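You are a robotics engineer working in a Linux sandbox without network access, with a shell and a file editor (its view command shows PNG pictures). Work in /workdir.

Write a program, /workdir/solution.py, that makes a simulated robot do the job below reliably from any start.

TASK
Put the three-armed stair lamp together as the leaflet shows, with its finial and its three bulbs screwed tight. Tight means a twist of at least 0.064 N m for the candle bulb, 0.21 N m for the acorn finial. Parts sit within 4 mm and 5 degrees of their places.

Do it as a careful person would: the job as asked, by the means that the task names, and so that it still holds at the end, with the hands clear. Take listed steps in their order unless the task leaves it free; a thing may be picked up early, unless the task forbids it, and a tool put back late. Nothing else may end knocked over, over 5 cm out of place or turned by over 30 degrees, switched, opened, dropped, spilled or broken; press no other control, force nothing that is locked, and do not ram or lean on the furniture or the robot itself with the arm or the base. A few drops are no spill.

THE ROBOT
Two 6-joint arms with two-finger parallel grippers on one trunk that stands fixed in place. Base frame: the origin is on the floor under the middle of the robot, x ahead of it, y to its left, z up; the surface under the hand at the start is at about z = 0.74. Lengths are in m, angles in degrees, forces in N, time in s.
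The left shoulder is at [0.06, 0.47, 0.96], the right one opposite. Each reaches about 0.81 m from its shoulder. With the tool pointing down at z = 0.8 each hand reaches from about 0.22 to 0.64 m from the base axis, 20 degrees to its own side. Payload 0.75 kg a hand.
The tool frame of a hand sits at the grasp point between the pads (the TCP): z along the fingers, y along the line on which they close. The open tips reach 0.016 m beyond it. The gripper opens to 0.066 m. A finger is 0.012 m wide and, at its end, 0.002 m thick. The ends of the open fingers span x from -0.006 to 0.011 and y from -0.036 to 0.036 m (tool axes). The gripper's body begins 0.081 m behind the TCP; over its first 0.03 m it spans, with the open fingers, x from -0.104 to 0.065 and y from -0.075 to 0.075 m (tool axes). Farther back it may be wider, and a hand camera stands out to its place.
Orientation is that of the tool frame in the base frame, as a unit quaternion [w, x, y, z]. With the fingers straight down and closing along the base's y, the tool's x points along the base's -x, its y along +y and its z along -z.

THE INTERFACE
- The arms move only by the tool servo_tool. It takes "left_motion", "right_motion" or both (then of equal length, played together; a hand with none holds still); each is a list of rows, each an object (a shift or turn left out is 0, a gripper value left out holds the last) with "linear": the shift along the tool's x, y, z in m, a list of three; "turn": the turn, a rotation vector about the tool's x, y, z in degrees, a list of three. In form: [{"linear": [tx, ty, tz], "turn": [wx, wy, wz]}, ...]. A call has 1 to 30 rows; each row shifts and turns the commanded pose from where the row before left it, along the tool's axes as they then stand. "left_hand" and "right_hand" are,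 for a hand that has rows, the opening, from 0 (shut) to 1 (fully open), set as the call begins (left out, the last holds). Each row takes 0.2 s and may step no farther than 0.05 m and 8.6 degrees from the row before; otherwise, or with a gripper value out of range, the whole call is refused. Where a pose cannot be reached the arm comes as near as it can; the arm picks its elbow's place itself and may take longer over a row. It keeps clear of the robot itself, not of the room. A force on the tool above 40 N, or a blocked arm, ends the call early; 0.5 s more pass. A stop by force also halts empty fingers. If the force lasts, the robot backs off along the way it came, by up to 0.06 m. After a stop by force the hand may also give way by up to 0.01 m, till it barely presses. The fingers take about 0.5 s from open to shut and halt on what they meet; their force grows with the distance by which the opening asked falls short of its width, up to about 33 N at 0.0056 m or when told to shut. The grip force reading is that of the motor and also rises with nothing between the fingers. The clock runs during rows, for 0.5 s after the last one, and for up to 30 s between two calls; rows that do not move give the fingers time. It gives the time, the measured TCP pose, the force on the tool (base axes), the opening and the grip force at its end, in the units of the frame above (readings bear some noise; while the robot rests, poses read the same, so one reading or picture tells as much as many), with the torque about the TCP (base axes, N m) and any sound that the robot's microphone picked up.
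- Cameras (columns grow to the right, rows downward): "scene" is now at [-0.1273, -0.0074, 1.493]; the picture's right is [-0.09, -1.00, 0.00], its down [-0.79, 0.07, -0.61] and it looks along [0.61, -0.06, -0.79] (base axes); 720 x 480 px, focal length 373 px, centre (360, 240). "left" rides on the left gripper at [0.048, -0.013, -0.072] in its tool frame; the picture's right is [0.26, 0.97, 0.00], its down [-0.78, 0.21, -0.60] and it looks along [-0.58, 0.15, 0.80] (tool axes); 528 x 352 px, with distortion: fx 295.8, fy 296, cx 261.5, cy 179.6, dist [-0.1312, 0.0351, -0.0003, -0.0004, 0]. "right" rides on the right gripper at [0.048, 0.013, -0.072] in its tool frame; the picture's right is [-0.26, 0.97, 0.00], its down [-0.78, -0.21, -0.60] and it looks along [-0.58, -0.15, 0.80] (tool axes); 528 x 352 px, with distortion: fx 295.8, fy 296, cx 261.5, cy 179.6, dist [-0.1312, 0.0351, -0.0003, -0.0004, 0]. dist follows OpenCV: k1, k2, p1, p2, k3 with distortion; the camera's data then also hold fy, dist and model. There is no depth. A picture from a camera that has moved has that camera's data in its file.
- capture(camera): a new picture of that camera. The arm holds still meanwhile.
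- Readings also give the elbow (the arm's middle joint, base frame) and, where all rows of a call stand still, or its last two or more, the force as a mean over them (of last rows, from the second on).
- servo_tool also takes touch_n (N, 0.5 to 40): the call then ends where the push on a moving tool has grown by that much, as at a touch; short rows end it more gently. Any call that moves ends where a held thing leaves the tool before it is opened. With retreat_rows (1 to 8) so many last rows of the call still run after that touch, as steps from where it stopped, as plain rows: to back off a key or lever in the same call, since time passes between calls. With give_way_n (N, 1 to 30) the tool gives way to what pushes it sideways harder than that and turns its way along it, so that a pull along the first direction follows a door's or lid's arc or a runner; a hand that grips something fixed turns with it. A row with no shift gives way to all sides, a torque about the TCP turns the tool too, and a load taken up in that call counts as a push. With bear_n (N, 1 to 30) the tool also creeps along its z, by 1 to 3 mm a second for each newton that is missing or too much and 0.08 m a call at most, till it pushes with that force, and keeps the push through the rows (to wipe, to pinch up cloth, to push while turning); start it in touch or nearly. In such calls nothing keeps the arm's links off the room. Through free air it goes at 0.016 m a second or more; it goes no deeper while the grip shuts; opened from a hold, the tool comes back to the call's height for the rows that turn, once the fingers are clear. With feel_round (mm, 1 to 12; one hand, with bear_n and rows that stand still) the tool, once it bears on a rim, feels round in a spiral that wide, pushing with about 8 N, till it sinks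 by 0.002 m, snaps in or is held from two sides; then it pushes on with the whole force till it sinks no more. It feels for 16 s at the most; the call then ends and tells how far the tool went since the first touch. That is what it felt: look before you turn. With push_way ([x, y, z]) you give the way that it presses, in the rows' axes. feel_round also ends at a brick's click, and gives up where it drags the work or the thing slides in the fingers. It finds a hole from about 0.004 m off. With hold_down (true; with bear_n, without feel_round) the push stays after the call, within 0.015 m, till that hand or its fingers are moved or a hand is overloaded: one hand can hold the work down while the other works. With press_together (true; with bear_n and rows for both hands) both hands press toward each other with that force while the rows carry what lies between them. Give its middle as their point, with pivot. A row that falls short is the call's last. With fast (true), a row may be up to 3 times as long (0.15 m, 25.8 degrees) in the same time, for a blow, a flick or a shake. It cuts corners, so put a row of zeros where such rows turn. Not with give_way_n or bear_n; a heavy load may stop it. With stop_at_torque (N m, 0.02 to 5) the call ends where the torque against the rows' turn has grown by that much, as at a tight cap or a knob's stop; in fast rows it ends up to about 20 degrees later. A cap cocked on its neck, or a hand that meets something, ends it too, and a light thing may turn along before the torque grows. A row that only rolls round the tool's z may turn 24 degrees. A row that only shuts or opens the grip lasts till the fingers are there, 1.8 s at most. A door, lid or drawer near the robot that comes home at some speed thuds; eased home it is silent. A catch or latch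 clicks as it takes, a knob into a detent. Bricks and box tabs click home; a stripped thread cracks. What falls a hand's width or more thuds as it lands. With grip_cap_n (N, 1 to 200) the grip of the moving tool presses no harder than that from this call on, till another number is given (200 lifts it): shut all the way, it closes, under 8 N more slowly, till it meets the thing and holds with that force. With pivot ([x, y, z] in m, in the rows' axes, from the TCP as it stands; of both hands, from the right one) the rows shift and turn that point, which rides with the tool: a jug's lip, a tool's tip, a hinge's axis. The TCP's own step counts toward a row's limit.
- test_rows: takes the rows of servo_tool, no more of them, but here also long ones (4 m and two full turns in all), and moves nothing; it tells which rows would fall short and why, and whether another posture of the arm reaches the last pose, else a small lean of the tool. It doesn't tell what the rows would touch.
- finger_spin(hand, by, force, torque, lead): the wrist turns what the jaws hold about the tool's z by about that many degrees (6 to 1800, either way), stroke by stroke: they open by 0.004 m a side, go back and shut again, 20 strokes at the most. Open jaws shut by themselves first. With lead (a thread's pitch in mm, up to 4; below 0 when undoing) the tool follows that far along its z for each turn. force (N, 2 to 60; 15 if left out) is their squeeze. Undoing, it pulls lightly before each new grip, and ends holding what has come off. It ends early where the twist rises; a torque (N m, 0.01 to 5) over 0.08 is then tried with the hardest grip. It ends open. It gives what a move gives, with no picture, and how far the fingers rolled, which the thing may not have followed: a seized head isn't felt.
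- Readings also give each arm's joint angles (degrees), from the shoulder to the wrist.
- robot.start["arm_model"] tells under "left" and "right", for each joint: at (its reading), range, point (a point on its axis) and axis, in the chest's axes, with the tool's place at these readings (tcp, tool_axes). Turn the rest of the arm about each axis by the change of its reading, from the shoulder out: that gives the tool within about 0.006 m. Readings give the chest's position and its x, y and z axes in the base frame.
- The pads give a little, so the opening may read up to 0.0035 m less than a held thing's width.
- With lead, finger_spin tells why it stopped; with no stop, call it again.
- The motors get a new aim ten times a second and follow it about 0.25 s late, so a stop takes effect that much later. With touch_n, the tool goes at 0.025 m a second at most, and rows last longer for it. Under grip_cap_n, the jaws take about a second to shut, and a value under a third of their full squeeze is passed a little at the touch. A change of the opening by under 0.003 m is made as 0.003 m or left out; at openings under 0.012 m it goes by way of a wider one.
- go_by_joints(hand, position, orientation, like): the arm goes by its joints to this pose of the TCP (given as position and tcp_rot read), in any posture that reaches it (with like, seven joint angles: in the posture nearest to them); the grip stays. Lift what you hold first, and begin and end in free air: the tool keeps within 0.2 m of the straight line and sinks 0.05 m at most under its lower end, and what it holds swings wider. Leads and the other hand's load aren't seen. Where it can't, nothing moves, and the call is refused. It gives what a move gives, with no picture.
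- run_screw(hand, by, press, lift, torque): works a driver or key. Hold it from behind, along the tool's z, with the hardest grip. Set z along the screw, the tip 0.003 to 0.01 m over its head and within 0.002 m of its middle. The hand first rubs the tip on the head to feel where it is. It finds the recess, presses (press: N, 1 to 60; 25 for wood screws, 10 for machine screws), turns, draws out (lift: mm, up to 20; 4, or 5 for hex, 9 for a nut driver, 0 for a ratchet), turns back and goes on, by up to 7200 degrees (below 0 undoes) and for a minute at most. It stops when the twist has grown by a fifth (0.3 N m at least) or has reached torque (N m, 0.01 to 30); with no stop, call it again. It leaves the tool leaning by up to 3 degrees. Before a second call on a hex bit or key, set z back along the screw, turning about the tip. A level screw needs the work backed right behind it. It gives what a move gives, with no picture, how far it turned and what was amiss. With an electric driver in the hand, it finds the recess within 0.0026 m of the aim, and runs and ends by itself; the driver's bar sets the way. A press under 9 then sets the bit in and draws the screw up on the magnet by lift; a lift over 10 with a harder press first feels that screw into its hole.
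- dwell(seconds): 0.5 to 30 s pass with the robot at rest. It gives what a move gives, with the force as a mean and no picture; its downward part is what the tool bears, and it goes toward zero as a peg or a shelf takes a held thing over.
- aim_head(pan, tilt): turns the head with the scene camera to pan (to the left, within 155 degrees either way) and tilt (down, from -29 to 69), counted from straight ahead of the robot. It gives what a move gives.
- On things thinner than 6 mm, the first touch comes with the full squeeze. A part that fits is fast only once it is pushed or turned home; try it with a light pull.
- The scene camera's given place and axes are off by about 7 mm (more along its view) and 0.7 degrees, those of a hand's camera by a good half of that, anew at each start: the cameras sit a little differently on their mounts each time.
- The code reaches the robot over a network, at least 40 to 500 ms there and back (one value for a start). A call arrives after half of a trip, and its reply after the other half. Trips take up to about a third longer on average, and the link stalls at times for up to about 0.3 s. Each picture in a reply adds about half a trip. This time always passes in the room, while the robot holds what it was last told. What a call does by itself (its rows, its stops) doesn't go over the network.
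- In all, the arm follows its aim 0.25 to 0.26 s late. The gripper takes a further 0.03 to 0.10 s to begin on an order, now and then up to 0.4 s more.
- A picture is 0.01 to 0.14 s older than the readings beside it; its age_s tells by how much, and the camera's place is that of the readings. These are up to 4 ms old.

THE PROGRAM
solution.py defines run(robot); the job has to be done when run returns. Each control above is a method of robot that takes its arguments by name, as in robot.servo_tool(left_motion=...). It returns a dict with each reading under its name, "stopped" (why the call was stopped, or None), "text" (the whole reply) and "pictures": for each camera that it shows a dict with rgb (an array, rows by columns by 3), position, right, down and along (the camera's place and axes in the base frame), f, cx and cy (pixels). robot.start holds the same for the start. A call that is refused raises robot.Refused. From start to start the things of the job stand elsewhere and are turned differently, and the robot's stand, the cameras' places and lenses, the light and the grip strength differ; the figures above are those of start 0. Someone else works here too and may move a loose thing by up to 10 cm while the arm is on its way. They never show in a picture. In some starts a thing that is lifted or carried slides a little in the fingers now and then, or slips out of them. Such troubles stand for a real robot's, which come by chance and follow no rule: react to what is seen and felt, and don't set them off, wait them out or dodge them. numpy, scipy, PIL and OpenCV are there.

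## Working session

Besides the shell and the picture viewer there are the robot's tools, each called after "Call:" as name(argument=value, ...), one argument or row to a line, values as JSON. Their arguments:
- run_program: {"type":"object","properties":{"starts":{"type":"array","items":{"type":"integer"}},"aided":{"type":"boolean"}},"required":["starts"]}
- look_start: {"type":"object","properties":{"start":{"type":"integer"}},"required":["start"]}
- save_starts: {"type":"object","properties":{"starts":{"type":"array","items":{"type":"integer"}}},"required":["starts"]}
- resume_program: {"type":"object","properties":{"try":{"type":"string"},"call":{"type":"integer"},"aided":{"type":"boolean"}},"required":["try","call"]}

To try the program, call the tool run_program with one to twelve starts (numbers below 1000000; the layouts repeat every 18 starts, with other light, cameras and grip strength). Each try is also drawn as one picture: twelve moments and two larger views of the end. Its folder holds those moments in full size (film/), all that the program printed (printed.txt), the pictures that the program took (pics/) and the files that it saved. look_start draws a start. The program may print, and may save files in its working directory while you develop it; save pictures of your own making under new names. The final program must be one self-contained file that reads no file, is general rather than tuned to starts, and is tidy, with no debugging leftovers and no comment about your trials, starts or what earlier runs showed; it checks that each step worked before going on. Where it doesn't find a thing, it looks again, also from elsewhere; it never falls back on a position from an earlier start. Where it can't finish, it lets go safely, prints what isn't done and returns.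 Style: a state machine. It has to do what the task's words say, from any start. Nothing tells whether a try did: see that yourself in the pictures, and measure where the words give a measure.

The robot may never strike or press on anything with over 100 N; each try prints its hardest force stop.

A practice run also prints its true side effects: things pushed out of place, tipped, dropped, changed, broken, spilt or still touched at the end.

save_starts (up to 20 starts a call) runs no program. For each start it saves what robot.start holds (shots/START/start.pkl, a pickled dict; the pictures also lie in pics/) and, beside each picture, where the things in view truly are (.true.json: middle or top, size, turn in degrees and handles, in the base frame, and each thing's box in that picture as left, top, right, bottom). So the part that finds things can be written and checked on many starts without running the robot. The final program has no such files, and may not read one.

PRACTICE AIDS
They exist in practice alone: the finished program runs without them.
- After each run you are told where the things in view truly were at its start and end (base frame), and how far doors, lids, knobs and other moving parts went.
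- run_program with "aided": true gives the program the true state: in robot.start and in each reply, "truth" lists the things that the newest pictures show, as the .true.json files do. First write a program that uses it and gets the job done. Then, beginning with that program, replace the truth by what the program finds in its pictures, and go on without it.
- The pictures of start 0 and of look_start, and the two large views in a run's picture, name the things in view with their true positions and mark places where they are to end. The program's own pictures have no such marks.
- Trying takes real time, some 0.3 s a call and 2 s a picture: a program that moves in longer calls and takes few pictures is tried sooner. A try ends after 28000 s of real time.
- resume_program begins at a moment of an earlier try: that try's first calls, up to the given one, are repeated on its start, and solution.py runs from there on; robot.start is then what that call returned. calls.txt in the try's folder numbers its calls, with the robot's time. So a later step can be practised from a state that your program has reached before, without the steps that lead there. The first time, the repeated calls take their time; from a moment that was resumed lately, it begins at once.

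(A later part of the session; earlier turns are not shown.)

```bash
cd /workdir && cat src/f_belief.py src/g_hand.py src/h_world.py
```

```text
# ---------------------------------------------------------------- what is believed, and how firmly

class Belief:
    """A Kalman filter over the errors of arms, cameras and things. Each owner has six entries in it."""

    SIZE = 6 * 32

    def __init__(self):
        self.owners = []
        self.P = np.zeros((self.SIZE, self.SIZE))

    def enrol(self, owner):
        self.owners.append(owner)
        return slice(6 * len(self.owners) - 6, 6 * len(self.owners))

    def surprise(self, H, values, noise):
        return float(values @ np.linalg.solve(H @ self.P @ H.T + noise, values))

    def update(self, H, values, noise):
        HP = H @ self.P
        gain = np.linalg.solve(HP @ H.T + noise, HP).T
        self.P -= gain @ HP
        self.P = (self.P + self.P.T) / 2
        for owner, step in zip(self.owners, (gain @ values).reshape(-1, 6)):
            owner.correct(step)

    def fade(self, slot, kept):
        self.P[slot] *= kept
        self.P[:, slot] *= kept


class Angles:
    """Errors of an arm's six joints."""

    def __init__(self, belief, degrees):
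        self.belief, self.slot = belief, belief.enrol(self)
        self.value, self.variance = np.zeros(6), np.diag((np.array(degrees) * DEG) ** 2)
        belief.P[self.slot, self.slot] = self.variance

    def correct(self, step):
        self.value = self.value + step

    def fade(self, kept):
        self.value = self.value * kept
        self.belief.fade(self.slot, kept)
        self.belief.P[self.slot, self.slot] += (1 - kept ** 2) * self.variance


class Body:
    """Something with an uncertain pose on a parent: a hand, another body, or None for the room."""

    def __init__(self, belief, local, parent=None):
        self.belief, self.slot = belief, belief.enrol(self)
        self.local, self.parent = local, parent

    @property
    def T(self):
        return self.local if self.parent is None else self.parent.T @ self.local

    def jacobian(self):
        """Its small step in the base frame, per entry of the belief."""
        J = np.zeros((6, Belief.SIZE)) if self.parent is None else self.parent.jacobian()
        J[:, self.slot] += adjoint(self.T)
        return J

    def against(self, other):
        """Its small step in its own frame as seen from another, per entry of the belief."""
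        return adjoint(inv(self.T)) @ (self.jacobian() - (0 if other is None else other.jacobian()))

    def correct(self, step):
        self.local = self.local @ twist(step)

    def covariance(self, degrees, millimetres, frame):
        """The covariance, in its own frame, of turns and shifts of these sizes along a frame's axes."""
        root = adjoint(inv(self.T) @ frame) * np.r_[np.ones(3) * degrees * DEG, np.ones(3) * millimetres * MM]
        return root @ root.T

    def loosen(self, degrees, millimetres, frame):
        self.belief.P[self.slot, self.slot] += self.covariance(degrees, millimetres, frame)

    def put(self, local, parent=None):
        """Sets the pose anew, as certain and unrelated to all else."""
        self.local, self.parent = local, parent
        self.belief.fade(self.slot, 0)

    def pass_to(self, parent):
        """Changes the parent; the pose and what is known about it stay."""
        J, P, T = self.against(parent), self.belief.P, self.T
        P[self.slot] = J @ P
        P[:, self.slot] = P @ J.T
        self.local, self.parent = T if parent is None else inv(parent.T) @ T, parent

    def pull(self, goal, degrees, millimetres, frame, other=None):
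        """Takes in that it lies at the goal pose, this closely along a frame's axes, as seen from another."""
        error = np.r_[np.ones(3) * degrees * DEG, np.ones(3) * millimetres * MM]
        H = adjoint(inv(frame) @ self.T) @ self.against(other)
        self.belief.update(H, untwist(inv(frame) @ goal @ inv(self.T) @ frame), np.diag(error ** 2))


class Thing(Body):
    """A part of the lamp, a holder or the leaflet."""

    def __init__(self, belief, kind):
        super().__init__(belief, np.eye(4))
        self.kind, self.shape = kind, kind.shape
        self.known = False
        self.misses = 0
        self.depth = 0.0

    @property
    def place(self):
        return Place(self.local, self.parent, self.depth)

    @property
    def middle(self):
        return apply(self.T, self.shape.centre)

    @property
    def level_frame(self):
        return shift(*self.middle)


# ---------------------------------------------------------------- the hands

FRICTION = np.array([0.22, 0.47, 0.25, 0.12, 0.12, 0.18]) * DEG
SAG = np.array([0.0, 0.9, 0.5, 0.0, 0.1, 0.0]) * DEG
STILL = {'linear': [0.0, 0.0, 0.0]}


def finger_section(z):
    """The limits x0, x1, y0, y1 of the finger on the +y side at depth z, y counted from its pad (mm)."""
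    return np.array([-1.7, 8.2, -0.26, 1.32]) + (16 - z) / 56 * np.array([-19.4, 11.6, 5.16, 23.28])


def finger_balls():
    balls = [(x, 16, z, 14) for x in (-10, 5, 20) for z in (-53, -69)]
    for z in (15.2, 12, 8, 3, -3, -10, -18, -27, -38):
        x0, x1, y0, y1 = finger_section(z)
        r = (y1 - y0) / 2
        balls += [(x, y0 + r, z, r) for x in np.linspace(x0 + 0.8 * r, x1 - 0.8 * r, 3)]
    return np.array(balls) * MM


FINGER_BALLS = finger_balls()
BODY_BALLS = MM * np.array([(x, y, -96, 17) for x in (-9, 9) for y in range(-63, 64, 21)]
                           + [(x, y, z, 19) for x in (-92, -68) for y in (-10, 10) for z in (-114, -138)]
                           + [(53, -13, -85, 19), (53, 13, -85, 19), (33, 0, -100, 20), (-40, 0, -125, 22),
                              (0, 0, -130, 33), (0, 0, -165, 33), (0, 0, -200, 38)])


def gripper_balls(opening):
    """Balls (x, y, z, radius) that cover the gripper, in the tool frame."""
    finger = FINGER_BALLS + (0, opening / 2, 0, 0)
    return np.vstack([BODY_BALLS, finger, finger * (1, -1, 1, 1)])


def limb_balls(frames):
    """Centres of seven balls along the forearm, from the elbow on, and of five along the upper arm."""
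    return np.concatenate([apply(frames[2], np.outer(np.linspace(0, 0.26, 7), UP)),
                           apply(frames[1], np.outer(np.linspace(0.05, 0.3, 5), UP))], -2)


LIMB_RADII = np.r_[[0.04] * 5, [0.032] * 2, [0.045] * 5]


class Hand:
    """One arm: its readings, the errors in them, and the aim that its motors hold."""

    def __init__(self, belief, call, start, name):
        self.name, self.call = name, call
        self.side = 1 if name == 'left' else -1
        self.base = Body(belief, np.eye(4))
        self.base.loosen(0.15, 2, shift(*shoulder(self.side)))
        self.offset = Angles(belief, (1.2, 1.5, 1.5, 3, 3, 3))
        self.play = Angles(belief, (0.08, 0.08, 0.1, 0.15, 0.15, 0.15))
        self.q = None
        self.read(start)
        self.given_mount = inv(links(self.side, self.q)[-1]) @ from_picture(start['pictures'][name])
        self.camera = Body(belief, self.given_mount, self)
        self.camera.loosen(0.35, 3.5, self.camera.T)
        self.fingers = Body(belief, np.eye(4), self)
        self.sag, self.slack, self.aim = SAG, np.zeros(6), self.q - SAG
        self.load = None

    # -- where it is

    def read(self, reply):
        self.opening = reply[self.name + '_grip_width']
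        self.take_reading(np.delete(reply[self.name + '_joint angles'], 2) * DEG, 0.03 * DEG,
                          from_reading(reply[self.name + '_position'], reply[self.name + '_tcp_rot']))

    def read_picture(self, picture):
        self.take_reading(self.q, 0.3 * DEG, from_picture(picture) @ inv(self.given_mount))

    def take_reading(self, q, roughly, T):
        """Joint angles that agree best with the rounded angles q and the tool pose T."""
        F = links(self.side, q)[-1]
        scale = np.r_[[0.03 * DEG] * 3, [0.05 * MM] * 3]
        rows = np.vstack([adjoint(inv(F)) @ joint_twists(self.side, q) / scale[:, None], np.eye(6) / roughly])
        q = q + np.linalg.lstsq(rows, np.r_[untwist(inv(F) @ T) / scale, np.zeros(6)], rcond=None)[0]
        if self.q is not None:
            self.play.fade(np.exp(-norm((q - self.q) * (1, 1, 1, 0.5, 0.5, 0.3)) / (30 * DEG)))
        self.q = q

    def frames(self, q):
        return [self.base.T @ f for f in links(self.side, q + self.offset.value + self.play.value)]

    @property
    def T(self):
        return self.frames(self.q)[-1]

    def jacobian(self):
        J = self.base.jacobian()
        joints = adjoint(self.base.T) @ joint_twists(self.side, self.q + self.offset.value + self.play.value)
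        J[:, self.offset.slot] = J[:, self.play.slot] = joints
        return J

    def postures(self, T):
        """The joint readings at which the tool truly has these poses."""
        return postures(self.side, inv(self.base.T) @ T) - self.offset.value - self.play.value

    def posture_near(self, T, q):
        found = q + wrap(self.postures(T) - q)
        return found[np.argmin(np.nan_to_num(np.abs(found - q).sum(1), nan=99))]

    def balls(self):
        frames, gripper = self.frames(self.q), gripper_balls(self.opening)
        return np.vstack([apply(frames[-1], gripper[:, :3]), limb_balls(frames)]), np.r_[gripper[:, 3], LIMB_RADII]

    # -- moving

    @property
    def rest(self):
        """The posture in which the arm would stand if it touched nothing."""
        return self.aim + self.sag - self.slack

    def lead(self, q):
        """The aim that takes the joints to a posture against their sag and friction."""
        return q - self.sag + np.clip(self.slack + 25 * (q - self.rest), -FRICTION, FRICTION)

    def note_aim(self, aim):
        self.slack = np.clip(self.slack + aim - self.aim, -FRICTION, FRICTION)
        self.aim = aim

    def learn_sag(self):
        self.sag = np.clip(self.q + self.slack - self.aim, SAG - 3 * DEG, SAG + 3 * DEG)

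    def lose_aim(self):
        """After a stop the robot aims at where it stands."""
        self.slack, self.aim = np.zeros(6), self.q

    def jump(self, q):
        """Goes by the joints to a posture, through free air."""
        aim = self.lead(q)
        T = links(self.side, aim)[-1]
        reply = self.call('go_by_joints', hand=self.name, position=T[:3, 3].tolist(),
                          orientation=np.roll(Rotation.from_matrix(T[:3, :3]).as_quat(), 1).tolist(),
                          like=np.insert(aim / DEG, 2, 0).tolist())
        self.note_aim(aim)
        if reply['stopped'] or np.abs(self.q - q).max() > 6 * DEG:
            self.lose_aim()
            raise Trouble(f'the {self.name} arm did not get where it was sent: {reply["stopped"]}')
        self.learn_sag()

    def row_to(self, aim):
        step = inv(links(self.side, self.aim)[-1]) @ links(self.side, aim)[-1]
        self.note_aim(aim)
        turn = log(step[:3, :3]) / DEG
        return {'linear': step[:3, 3].tolist(), 'turn': (turn * (norm(turn) > 1e-4)).tolist()}

    def send(self, rows, **more):
        for first in range(0, len(rows), 30):
            reply = self.call('servo_tool', **{self.name + '_motion': rows[first:first + 30]}, **more)
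            if reply['stopped']:
                self.lose_aim()
                raise Trouble(f'the {self.name} hand was stopped: {reply["stopped"]}')
        return reply

    def follow(self, poses, free=True):
        """Takes the tool through poses that lie a row apart."""
        path = [self.rest]
        for T in poses:
            path.append(self.posture_near(T, path[-1]))
        if np.isnan(path).any() or np.abs(np.diff(path, axis=0)).max() > 25 * DEG:
            raise Trouble(f'the {self.name} arm cannot follow that path')
        self.send([self.row_to(self.lead(q)) for q in path[1:]] + [STILL])
        if free:
            self.learn_sag()

    def glide(self, goal, pace=20 * MM, free=True, point=(0, 0, 0)):
        """Turns the tool to a pose while a point of it goes along a straight line, at most pace per row."""
        start, goal = self.frames(self.rest)[-1] @ shift(*point), goal @ shift(*point)
        distance, angle = gap(start, goal)
        count = int(max(np.ceil(distance / pace), np.ceil(angle / min(5 * DEG, pace / 0.12)), 1))
        self.follow([blend(start, goal, (k + 1) / count) @ inv(shift(*point)) for k in range(count)], free)

    def slide(self, point, path, free=True):
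        """Takes a point of the tool through nearby places without turning the aim, which would unsettle the wrist."""
        rows = []
        for goal in path:
            aimed, here = links(self.side, self.aim)[-1], apply(self.frames(self.rest)[-1], point)
            per_shift = np.linalg.solve(joint_twists(self.side, self.aim), np.eye(6)[:, 3:])
            moves = (adjoint(shift(*-here)) @ joint_twists(self.side, self.rest + self.offset.value))[3:]
            d = np.zeros(3)
            for _ in range(150):
                wanted = self.slack + per_shift @ d
                turn = wanted - np.clip(wanted, -FRICTION, FRICTION)
                d = np.clip(d + 0.4 * (goal - here - moves @ turn), -18 * MM, 18 * MM)
            aim = self.aim + wrap(postures(self.side, moved(aimed, d)) - self.aim)[int(self.aim[4] < 0)]
            if np.isnan(aim).any():
                break
            rows.append(self.row_to(aim))
        self.send(rows + [STILL, STILL])
        if len(rows) < len(path):
            raise Trouble(f'the {self.name} arm is at the end of its reach')
        if free:
            self.learn_sag()

    def slide_to(self, point, goal, pace=4 * MM, free=True):
        here = apply(self.frames(self.rest)[-1], point)
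        self.slide(point, np.linspace(here, goal, 2 + int(norm(goal - here) / pace))[1:], free)

    def settle(self, goal, point=(0, 0, 0), within=0.6 * MM, tries=5):
        """Brings the tool to a pose, judged at a point of it."""
        for attempt in range(tries):
            off = apply(goal, point) - apply(self.T, point)
            if gap(self.T, goal)[1] > 1.0 * DEG * (1 + attempt / 4) or norm(off) > 6 * MM:
                self.glide(goal, 8 * MM)
            elif norm(off * (1, 1, 0.6)) > within:
                self.slide_to(point, apply(goal, point))

    def relax(self):
        """Takes the strain out of an arm that presses on something."""
        aim = self.q - self.sag
        self.send([self.row_to(self.aim + (aim - self.aim) / left) for left in (3, 2, 1)])
        self.slack = np.zeros(6)

    def set_opening(self, opening, squeeze=200):
        self.send([STILL] * 4, **{self.name + '_hand': float(np.clip(opening / FULL_OPENING, 0, 1))},
                  grip_cap_n=squeeze)


# ---------------------------------------------------------------- the robot among the things

class Head:
    """The scene camera's pose as the robot gives it."""

    def __init__(self, picture):
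        self.T = from_picture(picture)

    @staticmethod
    def jacobian():
        return np.zeros((6, Belief.SIZE))


class World:
    """All that is known about the robot and the table, kept up to date from pictures."""

    SEEN = 0.5

    def __init__(self, robot):
        self.robot, self.belief, self.rng = robot, Belief(), np.random.default_rng(0)
        self.kinds, self.open_fingers = catalogue(), Shape(finger_solids())
        self.hands = [Hand(self.belief, self.call, robot.start, name) for name in ('left', 'right')]
        self.head = Head(robot.start['pictures']['scene'])
        self.eye = Body(self.belief, np.eye(4), self.head)
        self.eye.loosen(0.6, (5, 5, 9), self.eye.T)
        self.things = [Thing(self.belief, kind) for kind in self.kinds.values() for _ in range(kind.count)]
        self.table_colours = {}

    def call(self, tool, **arguments):
        try:
            reply = getattr(self.robot, tool)(**arguments)
        except self.robot.Refused as refusal:
            for hand in self.hands:
                hand.lose_aim()
            raise Trouble(f'{tool} was refused: {refusal}') from None
        if 'left_position' in reply:
            for hand in self.hands:
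                hand.read(reply)
        return reply

    def all(self, name):
        return [thing for thing in self.things if thing.kind.name == name]

    def known(self, but=()):
        return [thing for thing in self.things if thing.known and thing not in but]

    def taken(self, place, but=None):
        return any(norm(thing.T[:3, 3] - place.T[:3, 3]) < 20 * MM for thing in self.known([but, place.parent]))

    def on_table(self, points):
        """How far each point (x, y) lies inside the table's edge."""
        return np.array([cv2.pointPolygonTest(self.table, (float(x), float(y)), True) for x, y in points])

    # -- looking

    def find_table(self, view):
        """Takes the table's outline from the green that a view from the head shows."""
        green = cv2.morphologyEx((view.share[..., GREEN] > 0.6).astype(np.uint8), cv2.MORPH_OPEN, np.ones((5, 5)))
        _, patches, sizes, _ = cv2.connectedComponentsWithStats(green)
        pixels = np.argwhere(patches == 1 + np.argmax(sizes[1:, cv2.CC_STAT_AREA]))[:, ::-1]
        outline = cv2.convexHull(pixels.astype(np.int32))[:, 0]
        self.table = view.on_level(outline, TABLE_Z)[:, :2].astype(np.float32)

    def picture(self, hand=None):
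        """A new view from a hand's camera, or from the head."""
        name, camera = (hand.name, hand.camera) if hand else ('scene', self.eye)
        picture = self.call('capture', camera=name)['pictures'][name]
        if hand:
            hand.read_picture(picture)
        else:
            self.head.T = from_picture(picture)
        colour = table_colour(picture['rgb'])
        if colour is not None or name not in self.table_colours:
            self.table_colours[name] = np.array([137.0, 150.0, 124.0]) if colour is None else colour
        view = View(picture, camera.T, self.table_colours[name])
        view.camera = camera
        return view

    def mask_robot(self, view):
        view.robot_depth[:] = 9
        for hand in self.hands:
            if view.camera is not hand.camera:
                for centre, radius in zip(*hand.balls()):
                    view.hide_behind(centre + CUBE * (0.85 * radius + 4 * MM), 1)
                continue
            depths = np.arange(16, -65, -4)
            sections = [[(x, y + hand.opening / MM / 2, z) for x in s[:2] for y in s[2:]]
                        for z, s in zip(depths, map(finger_section, depths))]
            for mirror in (1, -1):
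                for piece in zip(sections, sections[1:]):
                    view.hide_behind(apply(hand.T, np.vstack(piece) * (MM, mirror * MM, MM)), 3)

    def find_fingers(self, hand, view):
        """Measures how the camera sits on the hand, from the open fingers in its picture."""
        relation = hand.fingers.against(hand.camera)
        spread = relation @ self.belief.P @ relation.T
        fit = best_fit(view, self.open_fingers, hand.T, spread, [], False, self.rng)
        if fit is None or fit.support < 0.4:
            return False
        self.belief.update(fit.rows @ relation, fit.values, fit.noise(0.05 * MM))
        view.T = hand.camera.T
        return True

    def in_front_of(self, view, thing, T):
        """The known things that may hide parts of a thing at pose T."""
        eye, middle = view.T[:3, 3], apply(T, thing.shape.centre)
        way, found = unit(middle - eye), []
        for other in self.known(but=[thing]):
            to = other.middle - eye
            if norm(to - way * np.clip(to @ way, 0, norm(middle - eye))) < other.shape.radius + thing.shape.radius:
                found.append((other.shape, other.T))
        return found

    def measure(self, view, thing, play=(1.0, 1.0)):
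        """Fits a thing where it is believed to be, give or take play (degrees, mm), and learns from that.

        Gives True if it is there, False if it is not, and None if this view cannot tell.
        """
        relation = thing.against(view.camera)
        spread = relation @ self.belief.P @ relation.T + thing.covariance(*play, thing.level_frame)
        fit = best_fit(view, thing.shape, thing.T, spread, self.in_front_of(view, thing, thing.T),
                       thing.kind.is_round, self.rng)
        self.note(view, thing, fit)
        if fit is None:
            return None
        if fit.support < self.SEEN or fit.edges < 20:
            return False if fit.support < 0.35 and fit.edges >= 30 else None
        if self.belief.surprise(fit.rows @ relation, fit.values, fit.noise(thing.kind.roughness)) > 30:
            if fit.support < 0.62:
                return None
            thing.loosen(*play, thing.level_frame)
        self.learn(view, thing, fit)
        return True

    def learn(self, view, thing, fit):
        self.belief.update(fit.rows @ thing.against(view.camera), fit.values, fit.noise(thing.kind.roughness))
        view.T = view.camera.T

    def note(self, view, thing, fit):
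        pass

    def look(self, hand=None, first=()):
        """Takes a picture and measures all that it shows; gives the view, with the outcome for each thing."""
        view = self.picture(hand)
        self.mask_robot(view)
        sizes = {}
        for thing in self.known():
            middle = apply(inv(view.T), thing.middle)
            size = view.focal[0] * thing.shape.radius / norm(middle)
            outside = np.abs(view.project(middle) - view.middle) - view.middle
            if middle[2] > 0 and outside.max() < size and (hand is None or norm(middle) < 0.45 or thing in first):
                sizes[thing] = size
        view.outcome = {}
        for thing in sorted(sizes, key=lambda t: (t.kind.name == 'leaflet', t in first, -sizes[t])):
            view.outcome[thing] = seen = self.measure(view, thing)
            if seen is not None:
                thing.misses = 0 if seen else thing.misses + 1
        return view

    # -- keeping clear

    @staticmethod
    def gaps(centres, radii, obstacles, limit):
        """For each set of balls, its least distance from the obstacles (shape, pose), up to limit."""
        least = np.full(len(centres), limit)
        for shape, T in obstacles:
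            offset = centres - apply(T, shape.centre)
            near = np.einsum('kni,kni->kn', offset, offset) < (shape.radius + radii + limit) ** 2
            sets, balls = np.nonzero(near)
            if len(sets):
                np.minimum.at(least, sets, shape.distance(apply(inv(T), centres[sets, balls])) - radii[balls])
        return least

    def obstacles(self, but=()):
        return [(thing.shape, thing.T) for thing in self.known(but)]

    def clearance(self, hand, q, opening, obstacles, limit=30 * MM, others=True):
        """For each posture, how far the hand and arm stay from the table, the obstacles and the rest of the robot."""
        frames, gripper = hand.frames(q), gripper_balls(opening)
        limb = limb_balls(frames)
        centres = np.concatenate([apply(frames[-1], gripper[:, :3]), limb], 1)
        radii = np.r_[gripper[:, 3], LIMB_RADII]
        padded = radii + np.where(radii > 16 * MM, 4 * MM, 0)
        least = np.minimum(self.gaps(centres, padded, obstacles, limit), (centres[..., 2] - padded).min(1) - TABLE_Z)
        bench = np.maximum(centres[:, :len(gripper), 0] - 0.195, centres[:, :len(gripper), 2] - 0.84)
        least = np.minimum(least, (bench - padded[:len(gripper)]).min(1))
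        body = centres[:, :len(BODY_BALLS) - 3, None]
        own = np.linalg.norm(body - limb[:, None], axis=3) - BODY_BALLS[:-3, 3, None] - (LIMB_RADII - 10 * MM)
        least = np.minimum(least, np.where(own.min((1, 2)) < 0, -1, 1))
        if others:
            there, sizes = self.other(hand).balls()
            big, large = radii > 10 * MM, sizes > 10 * MM
            apart = np.linalg.norm(centres[:, big, None] - there[large], axis=3) - radii[big, None] - sizes[large]
            least = np.minimum(least, apart.min((1, 2)) - 40 * MM)
        return least

    def load_clearance(self, thing, poses, obstacles, limit=30 * MM):
        points = apply(poses, thing.shape.skin[:250])
        least = self.gaps(points, np.zeros(points.shape[1]), obstacles, limit)
        return np.minimum(least, points[..., 2].min(1) - TABLE_Z)

    def other(self, hand):
        return self.hands[1 - self.hands.index(hand)]

    # -- travelling

    def room_at(self, hand, q):
        obstacles = self.obstacles(but=[hand.load])
        room = self.clearance(hand, q, hand.opening, obstacles)
        if hand.load:
            room = np.minimum(room, self.load_clearance(hand.load, hand.frames(q)[-1] @ hand.load.local, obstacles))
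        return room

    def route(self, hand, goal, margin):
        """Postures that lead to the goal by straight moves of the joints, clear of everything; None if none do."""
        start = hand.q
        ends = self.room_at(hand, np.array([start, goal]))
        tips = hand.frames(np.array([start, goal]))[-1][:, :3, 3]

        def free(a, b):
            count = 2 + int(np.abs((b - a) * (0.6, 0.6, 0.5, 0.25, 0.25, 0.12)).sum() / (12 * MM))
            q = np.linspace(a, b, count)
            away = np.linalg.norm(hand.frames(q)[-1][:, None, :3, 3] - tips, axis=2)
            need = np.minimum(margin, (np.minimum(ends, margin) - 3 * MM + 0.2 * away).min(1))
            return all((self.room_at(hand, q[k::3]) >= need[k::3]).all() for k in range(min(3, count)))

        def raised(q, height):
            for inward in (0, 0.3, 0.7):
                T = hand.frames(q)[-1]
                back = unit((shoulder(hand.side) - T[:3, 3]) * (1, 1, 0))
                higher = hand.posture_near(moved(T, height * (UP + inward * back)), q)
                if within_limits(higher):
                    return higher
            return q

        if free(start, goal):
            return [goal]
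        for height in (0.03, 0.06, 0.1, 0.15, 0.22):
            a, b, middle = raised(start, height), raised(goal, height), raised((start + goal) / 2, 1.5 * height)
            for vias in ([a], [b], [a, b], [a, middle, b]):
                stops = [start, *vias, goal]
                if all(free(p, q) for p, q in zip(stops, stops[1:])):
                    return stops[1:]
        trees = [[[start]], [[goal]]]
        for _ in range(150):
            base = raised(start + self.rng.uniform() * (goal - start), self.rng.uniform(0.02, 0.25))
            q = np.clip(base + self.rng.normal(0, (12, 12, 12, 20, 20, 30)) * DEG, JOINT_LOW, JOINT_HIGH)
            if self.room_at(hand, q[None])[0] < margin:
                continue
            joined = []
            for tree in trees:
                nearest = sorted(tree, key=lambda branch: norm(branch[-1] - q))[:2]
                joined.append(next((branch + [q] for branch in nearest if free(branch[-1], q)), None))
                tree += [joined[-1]] if joined[-1] else []
            if all(joined):
                return joined[0][1:] + joined[1][-2::-1]
        return None

    def travel(self, hand, goal):
        """Takes a hand through free air to a posture."""
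        stops = self.route(hand, goal, 22 * MM) or self.route(hand, goal, 10 * MM)
        if stops is None:
            raise Trouble(f'no free way for the {hand.name} hand')
        for before, stop in zip([hand.q] + stops, stops):
            legs = int(np.ceil(np.abs((stop - before) * (1, 1, 1, 0.5, 0.7, 0.3)).max() / (40 * DEG)))
            for leg in range(legs):
                hand.jump(before + (stop - before) * (leg + 1) / legs)

    def park(self, hand):
        """Takes a hand out of the other's way and out of the head's view."""
        q = np.array([5, -25, 115, 0, 80, 0]) * DEG
        if np.abs(hand.q - q).max() > 8 * DEG:
            self.travel(hand, q)

    def viewpoints(self, hand, point, but=()):
        """Postures from which a hand's camera has a point in clear view between its fingers, the best first."""
        yaw, pitch, distance = np.meshgrid(np.arange(0, 360, 22.5) * DEG, np.array([-15, 0, 15, 30, 45]) * DEG,
                                           (0.19, 0.24, 0.3))
        tools, distance = tool_facing(yaw.ravel(), pitch.ravel()), distance.ravel()
        cameras = tools @ hand.camera.local
        sight = cameras[:, :3, :3] @ unit((0.03 * hand.side, -0.17, 1))
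        eyes = point - distance[:, None] * sight
        tools[:, :3, 3] = eyes - cameras[:, :3, 3]
        q = hand.postures(tools)[:, 0]
        cost = 0.3 * strain(q) + 25 * distance + 6 * (1 + sight[:, 2]) + 0.2 * np.abs(q - hand.q).sum(1)
        live = np.flatnonzero(np.isfinite(cost))
        live = live[self.clearance(hand, q[live], FULL_OPENING, self.obstacles(), others=False) > 25 * MM]
        for shape, T in self.obstacles(but):
            into = inv(T)
            cost[live] += 5 * shape.blocks(np.tile(apply(into, point), (len(live), 1)), apply(into, eyes[live]), 0.01)
        return [(cost[k], q[k]) for k in live[np.argsort(cost[live])]]
```

```bash
cd /workdir && cat src/i_find.py src/j_plan.py exp/x3.py exp/x4.py
```

```text
# ---------------------------------------------------------------- finding things

class Search:
    """Finds things in one view by trying their rests all over the table."""

    def __init__(self, world, view, wanted):
        self.world, self.view = world, view
        self.evidence = cv2.GaussianBlur(view.share, (0, 0), 0.8) - np.float32(0.45)
        self.evidence[view.robot_depth < 9] = 0
        self.evidence[[0, -1]] = self.evidence[:, [0, -1]] = 0
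        J = view.camera.jacobian()
        self.camera_spread = J @ world.belief.P @ J.T
        for thing in world.known(but=wanted):
            self.explain(thing)

    def explain(self, thing):
        """What a known thing covers speaks for no other; only holders and the leaflet leave room before them."""
        backdrop = not len(thing.kind.grasps)
        for piece, material in thing.shape.pieces:
            covered = self.view.covered_by(apply(thing.T, piece), 1)[0]
            self.evidence[covered, material if backdrop else slice(None)] = -0.05

    def colour_score(self, kind, poses, offsets=np.zeros((1, 3))):
        """For each pose and each shift of it, how well the colours under the shape suit it."""
        points = apply(poses, kind.probes)[:, None] + offsets[:, None]
        return self.evidence[(*self.view.cells(self.view.pixels(points)), kind.probe_material)].mean(2)

    def guesses(self, kind, centre, radius, count):
        """The poses, unlike each other, that suit the colours best."""
        step = np.clip(kind.shape.radius / 12, 3 * MM, 8 * MM)
        grid = np.mgrid[0.2:0.85:step, -0.75:0.75:step, 0:1].reshape(3, -1).T
        grid = grid[np.linalg.norm(grid[:, :2] - centre[:2], axis=1) < radius]
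        key_material = WHITE if kind.name == 'arm' else kind.material
        promising = cv2.dilate(np.ascontiguousarray(self.evidence[..., key_material]), np.ones((3, 3))) > 0.15
        poses, scores = [], []
        for rest in kind.rests:
            key = rest[:3, 3] - 0.01 * rest[:3, 2] if kind.name == 'arm' else apply(rest, kind.probes).mean(0)
            spots = grid[promising[self.view.cells(self.view.pixels(grid + (TABLE_Z + key[2]) * UP))]]
            spots = spots[self.world.on_table(spots[:, :2]) > -0.02] if len(spots) else spots
            for yaw in kind.yaws(rest) if len(spots) else ():
                T = shift(z=TABLE_Z) @ rz(yaw) @ shift(*-key[:2]) @ rest
                score = self.colour_score(kind, T[None], spots)[0]
                for k in np.argsort(-score)[:200]:
                    poses.append(moved(T, spots[k]))
                    scores.append(score[k])
        if not poses:
            return []
        poses, scores, chosen = np.array(poses), np.array(scores), []
        marks = apply(poses, kind.shape.centre + kind.shape.radius * np.eye(3)[2 if kind.is_round else 0:])
        marks = np.concatenate([marks, apply(poses, kind.shape.centre[None])], 1)
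        while len(chosen) < count and scores.max() > 0.03:
            best = np.argmax(scores)
            chosen.append(poses[best])
            scores[np.linalg.norm(marks - marks[best], axis=2).max(1) < min(0.6 * kind.shape.radius, 0.025)] = -1
        return chosen

    def best(self, thing, centre=np.zeros(2), radius=9.0, count=10):
        """The quality, from 0 to 1, and the fit of the likeliest pose for a thing."""
        kind, found = thing.kind, (0.0, None)
        for T in self.guesses(kind, centre, radius, count):
            middle = shift(*apply(T, kind.shape.centre))
            into = adjoint(inv(T))
            root = into @ adjoint(middle) * kind.rest_error(kind.yaw_step / DEG / 2, 3)
            fit = Fit(self.view, kind.shape, T, root @ root.T + into @ self.camera_spread @ into.T,
                      self.world.in_front_of(self.view, thing, T), kind.is_round)
            if fit.edges >= Fit.LEAST_EDGES:
                quality = 0.6 * fit.support + 0.8 * self.colour_score(kind, fit.T[None])[0, 0] - 0.003 * fit.surprise
                found = max(found, (quality, fit), key=lambda pair: pair[0])
        return found

    def adopt(self, thing, fit):
        """Takes it that a thing lies on the table as fitted."""
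        thing.put(fit.guess)
        error = thing.kind.rest_error(20, 20)
        thing.loosen(error[:3] / DEG, error[3:] / MM, thing.level_frame)
        thing.known, thing.misses, thing.depth = True, 0, 0.0
        self.world.learn(self.view, thing, fit)
        self.explain(thing)


# ---------------------------------------------------------------- choosing grasps

STANDOFF = 50 * MM
BLOCK_CORNER = np.array([-96, 7.8, -50.7]) * MM


class Place:
    """Where a thing is, or is to be: a pose on a parent, which it enters from above by depth."""

    def __init__(self, local, parent=None, depth=0.0, peg=(0, 0, 0), cost=0.0):
        self.local, self.parent, self.depth, self.peg, self.cost = local, parent, depth, np.array(peg, float), cost

    @property
    def T(self):
        return self.local if self.parent is None else self.parent.T @ self.local


def opening_for(width):
    return min(FULL_OPENING, width + 22 * MM)


def strain(q):
    """How awkward postures are for fine work: stretched out, with a straight wrist, or twisted."""
    stretched, straight = np.maximum(55 * DEG - q[..., 2], 0), np.maximum(28 * DEG - np.abs(q[..., 4]), 0)
    cost = (stretched / (14 * DEG)) ** 2 + (straight / (8 * DEG)) ** 2 + 2 * (q[..., 4] < 0)
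    cost += (q[..., 3] / (90 * DEG)) ** 2 + 0.3 * (q[..., 5] / np.pi) ** 2
    return np.where(within_limits(q) & (np.abs(q[..., 4]) > 12 * DEG), cost, np.inf)


def upright_frame(thing, T):
    """The pose of a round thing spun so that its y axis is level; that of another thing as it is."""
    if not thing.kind.is_round or abs(T[2, 2]) > 0.9:
        return T
    return T @ rz(np.arctan2(-T[2, 1], -T[2, 0]))


class Access:
    """The cost, for one hand, of each grasp of a thing at a place, with the posture that it takes."""

    def __init__(self, world, hand, thing, place, obstacles, allowed=None):
        kind = thing.kind
        self.hand, self.place, self.frame = hand, place, upright_frame(thing, place.T)
        at = self.frame @ kind.grasps
        poses = np.stack([at, shift(z=place.depth + 25 * MM) @ at, at @ shift(z=-STANDOFF)])
        q = hand.postures(poses)
        steady = np.abs(q - q[0]).max((0, 3)) < 45 * DEG
        cost = np.where(steady, strain(q).max(0), np.inf)
        branch, rows = np.argmin(cost, 1), np.arange(len(at))
        q, self.cost = q[:, rows, branch], cost[rows, branch]
        self.q = q[0]
        slant = np.arccos(np.clip(-at[:, 2, 2], -1, 1))
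        self.cost += np.where(slant < 80 * DEG, (slant / (55 * DEG)) ** 2, np.inf)
        if allowed is not None:
            self.cost[~allowed] = np.inf
        for width in np.unique(kind.width):
            for stage in range(3):
                live = np.flatnonzero(np.isfinite(self.cost) & (kind.width == width))
                if not len(live):
                    break
                opening = width + 4 * MM if stage == 1 else opening_for(width)
                room = world.clearance(hand, q[stage, live], opening, obstacles, 12 * MM, others=False)
                self.cost[live] += np.where(room > 1 * MM, ((12 * MM - room) / (8 * MM)) ** 2, np.inf)
                if stage == 0:
                    room = world.clearance(hand, q[0, live], opening, [(thing.shape, self.frame)], others=False)
                    self.cost[live[room < 1 * MM]] = np.inf
        self.open = np.isfinite(self.cost).any()

    def tool(self, kind, grasp):
        return self.frame @ kind.grasps[grasp]


class Move:
    """One hand's way to take a thing from one place to another."""

    def __init__(self, kind, source, target):
        self.hand, self.source, self.target = source.hand, source, target
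        taking, putting = source.cost, target.cost
        if kind.name == 'arm' and target.place.depth:
            putting = putting + 3 * (1 + np.cos(kind.yaw))
        if kind.is_round:
            rows = taking.reshape(-1, YAWS), putting.reshape(-1, YAWS)
            row = np.argmin(rows[0].min(1) + rows[1].min(1))
            self.take, self.put = (row * YAWS + np.argmin(costs[row]) for costs in rows)
        else:
            self.take = self.put = np.argmin(taking + putting)
        self.cost = taking[self.take] + putting[self.put]


def free_spots(world, radius, obstacles, wishes):
    """For each wished place, a nearby one on the table with room for a thing of this radius and a hand."""
    grid = np.mgrid[0.24:0.68:0.015, -0.62:0.62:0.015].reshape(2, -1).T
    grid = grid[world.on_table(grid) > radius + 15 * MM]
    column = np.stack([np.c_[grid, np.full(len(grid), TABLE_Z + z)] for z in (0.01, 0.04, 0.08, 0.14)], 1)
    room = world.gaps(column, radius + np.array([0, 0, 0.01, 0.03]), obstacles, 45 * MM)
    spots = []
    for wish in wishes:
        cost = np.linalg.norm(grid - wish, axis=1) - 3 * room + np.where(room < 12 * MM, np.inf, 0)
        if len(cost) and np.isfinite(cost.min()):
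            spot = grid[np.argmin(cost)]
            spots += [spot] if all(norm(spot - other) > 0.04 for other in spots) else []
    return spots


def stopovers(world, thing, obstacles):
    """Places where a thing can be put down and taken anew."""
    kind, places = thing.kind, []
    wishes = [(0.42, 0)] + [(x, side * y) for side in (1, -1) for x, y in ((0.3, 0.16), (0.48, 0.16), (0.38, 0.36))]
    for spot in free_spots(world, thing.shape.radius, obstacles, wishes):
        for rest in kind.stable_rests(thing):
            yaws = [0] if kind.is_round and lean(rest) < 1 * DEG else np.arange(8) * np.pi / 4
            places += [Place(shift(*spot, TABLE_Z) @ rz(yaw) @ rest) for yaw in yaws]
    for holder in world.all(kind.name + ' holder'):
        if holder.known:
            places += [place for place in holder_places(holder) if not world.taken(place, but=thing)]
    return places


def holder_places(holder):
    if holder.kind.name == 'bulb holder':
        return [Place(T @ shift(z=6.5 * MM), holder, 13.5 * MM) for T in BULB_HOLES]
    return [Place(T @ shift(0, 88.15 * MM, 73.5 * MM) @ rz(np.pi / 2), holder, 11.3 * MM, BLOCK_CORNER)
            for T in ARM_POCKETS]


def first_move(world, thing, goals, keep_free=()):
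    """The first move of the cheapest chain that brings a thing to one of the goals; None if there is none."""
    regrasp = 7.0
    obstacles = world.obstacles(but=[thing])

    def accesses(place):
        return [Access(world, hand, thing, place, obstacles) for hand in world.hands]

    def cheapest(sources, ends):
        """From the accesses of one place to any of (accesses, cost of the rest)."""
        options = [(Move(thing.kind, source, target), rest) for targets, rest in ends
                   for source, target in zip(sources, targets) if source.open and target.open]
        return min(((move.cost + rest, move) for move, rest in options), key=lambda o: o[0], default=(np.inf, None))

    here, ends = accesses(thing.place), [(accesses(goal), goal.cost) for goal in goals]
    cost, move = cheapest(here, ends)
    if cost > regrasp + 1 and any(access.open for access in here):
        stops = [accesses(place) for place in stopovers(world, thing, obstacles + list(keep_free))]
        reach = ends
        for _ in range(2):
            reach = [(stop, regrasp + cheapest(stop, reach)[0]) for stop in stops]
            reach = ends + sorted((end for end in reach if np.isfinite(end[1])), key=lambda end: end[1])[:40]
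            cost, move = cheapest(here, reach)
            if cost < 2 * regrasp + 2:
                break
    return move if np.isfinite(cost) else None


def take(w, thing, move, lift=True):
    hand, kind, k = move.hand, thing.kind, move.take
    grasp = inv(thing.T) @ move.source.tool(kind, k)
    say('take', kind.name, hand.name, 'pitch', kind.pitch[k] / DEG, 'yaw', kind.yaw[k] / DEG, 'cost', move.cost, move.source.q[k] / DEG)
    w.park(w.other(hand))
    hand.set_opening(opening_for(kind.width[k]))
    w.travel(hand, hand.posture_near(thing.T @ grasp @ shift(z=-STANDOFF), move.source.q[k]))
    w.look(hand, [thing])
    hand.glide(thing.T @ grasp @ shift(z=-26 * MM))
    w.look(hand, [thing])
    hand.glide(thing.T @ grasp, 6 * MM)
    hand.settle(thing.T @ grasp, within=1 * MM, tries=3)
    say('settled', untwist(inv(thing.T @ grasp) @ hand.T) / ([DEG] * 3 + [MM] * 3))
    if lift is None:
        return
    thing.pass_to(hand)
    hand.load = thing
    hand.set_opening(0, kind.squeeze)
    hand.send([STILL] * 3)
    say('grip', hand.opening / MM, REC.calls[-1][2][hand.name + '_finger_force'])
    point = apply(thing.T, kind.height[k] * UP)
    frame = pose(hand.T[:3, :3], point)
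    thing.loosen((2, 0.7, 2), (0.3, 2, 0.3), frame)
    off = apply(inv(hand.T), point)[1]
    thing.pull(moved(thing.T, -off * hand.T[:3, 1]), 1e3, (1e3, 0.2, 1e3), frame, hand)
    if lift:
        hand.glide(moved(hand.T, (move.source.place.depth + 25 * MM) * UP), 8 * MM)
    w.look(hand, [thing])
    say('in hand', untwist(grasp @ thing.local) / ([DEG] * 3 + [MM] * 3), 'sag', hand.sag / DEG)


class Carry:
    def __init__(self, w, thing, move):
        self.w, self.thing, self.hand, self.place, self.k = w, thing, move.hand, move.target.place, move.put
        self.spin, self.q = np.eye(4), move.target.q[move.put]
        if thing.kind.is_round:
            self.spin = rz(heading((inv(self.place.T) @ move.target.tool(thing.kind, move.put) @ thing.local)[:3, 0]))
        self.tilt = np.zeros(3)

    @property
    def peg(self):
        return apply(self.thing.local, self.place.peg)

    def spot(self, h, aside=(0, 0)):
        return apply(self.place.T, self.place.peg + (*aside, 0)) + h * UP

    def tool(self, h, aside=(0, 0)):
        R = self.place.T[:3, :3] @ exp(self.tilt) @ self.spin[:3, :3]
        return pose(R, self.spot(h, aside)) @ shift(*-self.place.peg) @ inv(self.thing.local)

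    def off(self):
        d = apply(self.thing.T, self.place.peg) - self.spot(0)
        return np.r_[(self.place.T[:3, :3].T @ (d - d[2] * UP))[:2], d[2]]

    def look(self, degrees=2.0):
        kind = self.thing.kind
        self.thing.loosen((degrees / 5, degrees, degrees / 5), 0.1 * degrees, pose(self.hand.T[:3, :3], apply(self.thing.T, kind.height[self.k] * UP)))
        self.w.look(self.hand, [t for t in (self.place.parent, self.thing) if t])

    def say(self, what):
        say(what, self.off() / MM, 'virtual', (self.place.T[:3, :3].T @ (apply(self.hand.frames(self.hand.rest)[-1], self.peg) - self.spot(0))) / MM,
            'tilt', log((inv(self.place.T @ self.spin) @ self.thing.T)[:3, :3]) / DEG, 'F', force(self.hand))

    def hover(self, h, aside=(0, 0), within=0.8 * MM):
        self.hand.settle(self.tool(h + 10 * MM, aside), self.peg, 3 * MM, 3)
        self.look(0.5)
        self.hand.settle(self.tool(h + 8 * MM, aside), self.peg, 4 * MM, 2)
        for _ in range(7):
            off = self.off()
            if off[2] < h + 1 * MM and norm(off[:2] - aside) < within:
                break
            self.hand.slide_to(self.peg, self.spot(max(h, off[2] - 3 * MM), aside))
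            self.say('  funnel')

    def press(self, h, aside=(0, 0)):
        self.hand.slide_to(self.peg, self.spot(h, aside), 2.5 * MM, False)

    def wiggle(self, h0, h1, radius, rock=0.0, bias=0.0):
        poses = []
        for k in range(1, 25):
            size, angle = min(1, k / 3, (24 - k) / 6), k * np.pi / 4
            self.tilt = np.array([0.4 * size * rock * np.cos(0.75 * angle), size * rock * np.sin(0.75 * angle) - bias * min(1, k / 3), 0]) * DEG
            poses.append(self.tool(h0 + (h1 - h0) * min(1, k / 18), size * radius * np.array([np.cos(angle), np.sin(angle)])))
        self.hand.follow(poses, False)


def enter_corner(c):
    depth = c.place.depth
    c.tilt = np.array([-8, -8, 0]) * DEG
    inside = np.array([2.5, -2.5]) * MM
    c.hover(depth + 1.5 * MM, inside, 1.2 * MM)
    c.press(depth - 1.5 * MM, inside); c.say('dipped')
    c.press(depth - 2.5 * MM, -0.7 * inside); c.say('cornered')
    c.press(depth - 6 * MM, -0.7 * inside); c.say('pressed')
    c.look(); c.say('seen')
    if c.off()[2] > depth - 2.5 * MM:
        return False
    c.tilt = np.array([0, -2, 0]) * DEG
    c.hand.glide(c.tool(depth - 8 * MM), 2.5 * MM, False, c.peg); c.say('upright')
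    c.look(); c.say('seen')
    return c.off()[2] < depth - 3.5 * MM


def enter_straight(c):
    depth = c.place.depth
    c.hover(depth + 2 * MM)
    c.press(depth - 5 * MM); c.say('probed')
    c.look(); c.say('seen')
    if c.off()[2] > depth - 3 * MM:
        c.wiggle(c.off()[2] - 2 * MM, c.off()[2] - 3 * MM, 2 * MM); c.say('wiggled')
        c.look(); c.say('seen')
    return c.off()[2] < depth - 3 * MM


def put(w, thing, move):
    c = Carry(w, thing, move)
    hand, place = c.hand, c.place
    say('put', thing.kind.name, 'yaw', thing.kind.yaw[c.k] / DEG, c.q / DEG)
    w.travel(hand, hand.posture_near(c.tool(place.depth + 28 * MM), c.q))
    c.look()
    for attempt in range(4):
        if place.depth == 0:
            c.hover(5 * MM, within=3 * MM)
            break
        if (enter_corner if thing.kind.name == 'arm' else enter_straight)(c):
            break
        hand.glide(c.tool(place.depth + 14 * MM), 5 * MM)
        c.look()
    else:
        return False
    stuck = 0
    for _ in range(18):
        before = c.off()[2]
        if before < 1 * MM or stuck == (1 if thing.kind.name in ('bulb', 'finial') else 3):
            break
        if thing.kind.name == 'arm':
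            c.wiggle(before - 1 * MM, max(before - 12 * MM, -3 * MM), 1.2 * MM, 2.5, 1.5); c.say('rocked')
            c.look(); c.say('seen')
        else:
            step = 7 if before < 16 * MM or before > place.depth - 18 * MM else 14
            goal = max(before - step * MM, -2.5 * MM)
            c.press(goal); c.say('down')
            if c.off()[2] > max(goal + 3 * MM, 2 * MM):
                c.wiggle(c.off()[2] - 1 * MM, c.off()[2] - 4 * MM, (2 + 0.5 * stuck) * MM); c.say('wiggled')
        stuck = stuck + 1 if c.off()[2] > before - 1 * MM else 0
        if stuck and c.off()[2] < 2.5 * MM:
            break
    c.look(); c.say('seen')
    say('truth', truth_near(thing))
    return True


def release(w, thing, move):
    hand, kind, place = move.hand, thing.kind, move.target.place
    hand.relax()
    thing.pass_to(place.parent)
    hand.load = None
    hand.set_opening(opening_for(kind.width[move.put]))
    thing.loosen(1.5, 1.5, thing.level_frame)
    hand.glide(hand.T @ shift(z=-STANDOFF), 10 * MM)
    w.look(hand, [thing])
    d = inv(place.T) @ thing.T
    say('released', d[:3, 3] / MM, log(d[:3, :3]) / DEG, truth_near(thing))


def best_move(w, thing, places, source_depth=0.0, allowed=None):
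    obstacles = w.obstacles(but=[thing])
    moves = []
    for hand in w.hands:
        source = Access(w, hand, thing, Place(thing.T, depth=source_depth), obstacles, allowed)
        moves += [Move(thing.kind, source, Access(w, hand, thing, p, obstacles, allowed)) for p in places]
    return min(moves, key=lambda m: m.cost)


def begin(robot):
    w = World(robot)
    for hand in w.hands:
        hand.jump(np.array([5, -25, 115, 0, 80, 0]) * DEG)
    w.call('aim_head', pan=0, tilt=50)
    from_truth(w)
    w.find_table(w.look())
    for hand in w.hands:
        for T in (shift(.3, .3 * hand.side, 1.0) @ tool_facing(-hand.side * .5), shift(.36, .16 * hand.side, 1.0) @ tool_facing(-hand.side * .9, .2)):
            w.travel(hand, hand.postures(T)[0])
            v = w.picture(hand)
            w.find_fingers(hand, v)
            w.look(hand)
        w.park(hand)
    w.done = 0
    return w


def drag(w, site):
    foot = w.all('foot')[0]
    move = best_move(w, foot, [Place(shift(*site, TABLE_Z) @ rz(heading(foot.T[:3, 0])))])
    take(w, foot, move, False)
    hand = move.hand
    sag, z = hand.sag, hand.T[2, 3]
    for _ in range(12):
        way = (move.target.place.T[:3, 3] - foot.T[:3, 3]) * (1, 1, 0)
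        if norm(way) < 6 * MM:
            break
        T = moved(hand.T, unit(way) * min(norm(way), 35 * MM))
        T[2, 3] = z + 1 * MM
        hand.glide(T, 5 * MM)
        foot.loosen(2, 1, pose(None, hand.T[:3, 3]))
        w.look(hand, [foot])
    hand.sag = sag
    release(w, foot, move)
    foot.pull(shift(*foot.T[:2, 3], TABLE_Z) @ rz(heading(foot.T[:3, 0])), (.1, .1, 1e3), (1e3, 1e3, .1), shift(*foot.T[:3, 3]))


def fit_arm(w, k):
    foot = w.all('foot')[0]
    slots = [Place(T @ shift(ARM_SPAN * MM, 0, SOCKET_TOP * MM), foot, 20.8 * MM, np.array([-96, 7.8, -50.7]) * MM) for T in SLOTS]
    slots = [s for s in slots if all(gap(a.T, s.T)[0] > .02 for a in w.all('arm'))]
    transfer(w, w.all('arm')[k], slots, 22 * MM)


def transfer(w, thing, places, depth=0.0):
    thing.depth = depth
    for _ in range(3):
        move = first_move(w, thing, places)
        assert move, 'no move'
        take(w, thing, move)
        assert put(w, thing, move), 'not in'
        release(w, thing, move)
        thing.depth = move.target.place.depth
        if move.target.place in places:
            return


def stack(w, name, z):
    transfer(w, w.all(name)[0], [Place(shift(z=z * MM), w.all('foot')[0], (ROD_TOP - z) * MM)])


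def screw(w, thing, torque, lead, squeeze, by=720):
    kind = thing.kind
    move = best_move(w, thing, [Place(thing.T)], 0, kind.pitch == 0)
    take(w, thing, move, None)
    hand = move.hand
    for _ in range(3):
        r = w.call('finger_spin', hand=hand.name, by=by, force=squeeze, torque=torque, lead=lead)
        say('spin', [l for l in r['text'].split('\n') if not l.startswith(('left_', 'right_', 'chest', 'head'))], hand.q / DEG, hand.T[:3, 3] / MM)
        hand.lose_aim()
        thing.loosen(2, (1, 1, 4), thing.level_frame)
        w.look(hand, [thing])
        say('now', (inv(thing.parent.T) @ thing.T)[:3, 3] / MM, lean(thing.T) / DEG, truth_near(thing), truth_near(w.all('foot')[0]))
        if 'twist' in r['text']:
            break
    hand.set_opening(.05)
    hand.glide(hand.T @ shift(z=-60 * MM), 10 * MM)


def socket(w, k):
    return Place(shift(z=-14 * MM), w.all('arm')[k], 14 * MM)


def run_steps(robot, steps):
    w = restore(robot) if RESUME else begin(robot)
    for step in steps[w.done:]:
        step(w)
        w.done += 1
        checkpoint(w, w)


def main(robot):
    run_steps(robot, [lambda w: drag(w, (.36, .09)), *[lambda w, k=k: fit_arm(w, k) for k in range(3)],
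                      lambda w: stack(w, 'cover', HUB_TOP), lambda w: stack(w, 'column', HUB_TOP + 28),
                      lambda w: stack(w, 'finial', HUB_TOP + 88), lambda w: screw(w, w.all('finial')[0], .27, 1.25, 30),
                      lambda w: transfer(w, w.all('bulb')[1], [socket(w, 2)]), lambda w: screw(w, w.all('bulb')[1], .085, 2.8, 15)])


def run(robot):
    dev_run(robot, main)


def main(robot):
    w = World(robot)
    for hand in w.hands:
        hand.jump(np.array([5, -25, 115, 0, 80, 0]) * DEG)
    w.call('aim_head', pan=0, tilt=50)
    from_truth(w)
    if not w.all('leaflet')[0].known:
        leaf = w.all('leaflet')[0]
        leaf.put(shift(0.57, max(0.03, w.all("foot")[0].T[1, 3]), TABLE_Z)); leaf.known = True
    for hand in w.hands:
        mine = [t for t in w.known() if t.kind.holds_any and (t.middle[1] > 0.04) == (hand.side > 0)]
        for k, thing in enumerate(sorted(mine, key=lambda t: -abs(t.middle[1]))):
            views = w.viewpoints(hand, thing.middle, [thing])
            if not views:
                say('no view', thing.kind.name, thing.middle); continue
            try:
                w.travel(hand, views[0][1])
            except Trouble as e:
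                say(e); continue
            if k == 0:
                w.find_fingers(hand, w.picture(hand))
            w.look(hand)
            say('view', thing.kind.name, w.things.index(thing), views[0][0])
        w.park(hand)


Kind.holds_any = property(lambda k: len(k.grasps) > 0)


def run(robot):
    dev_run(robot, main)
```

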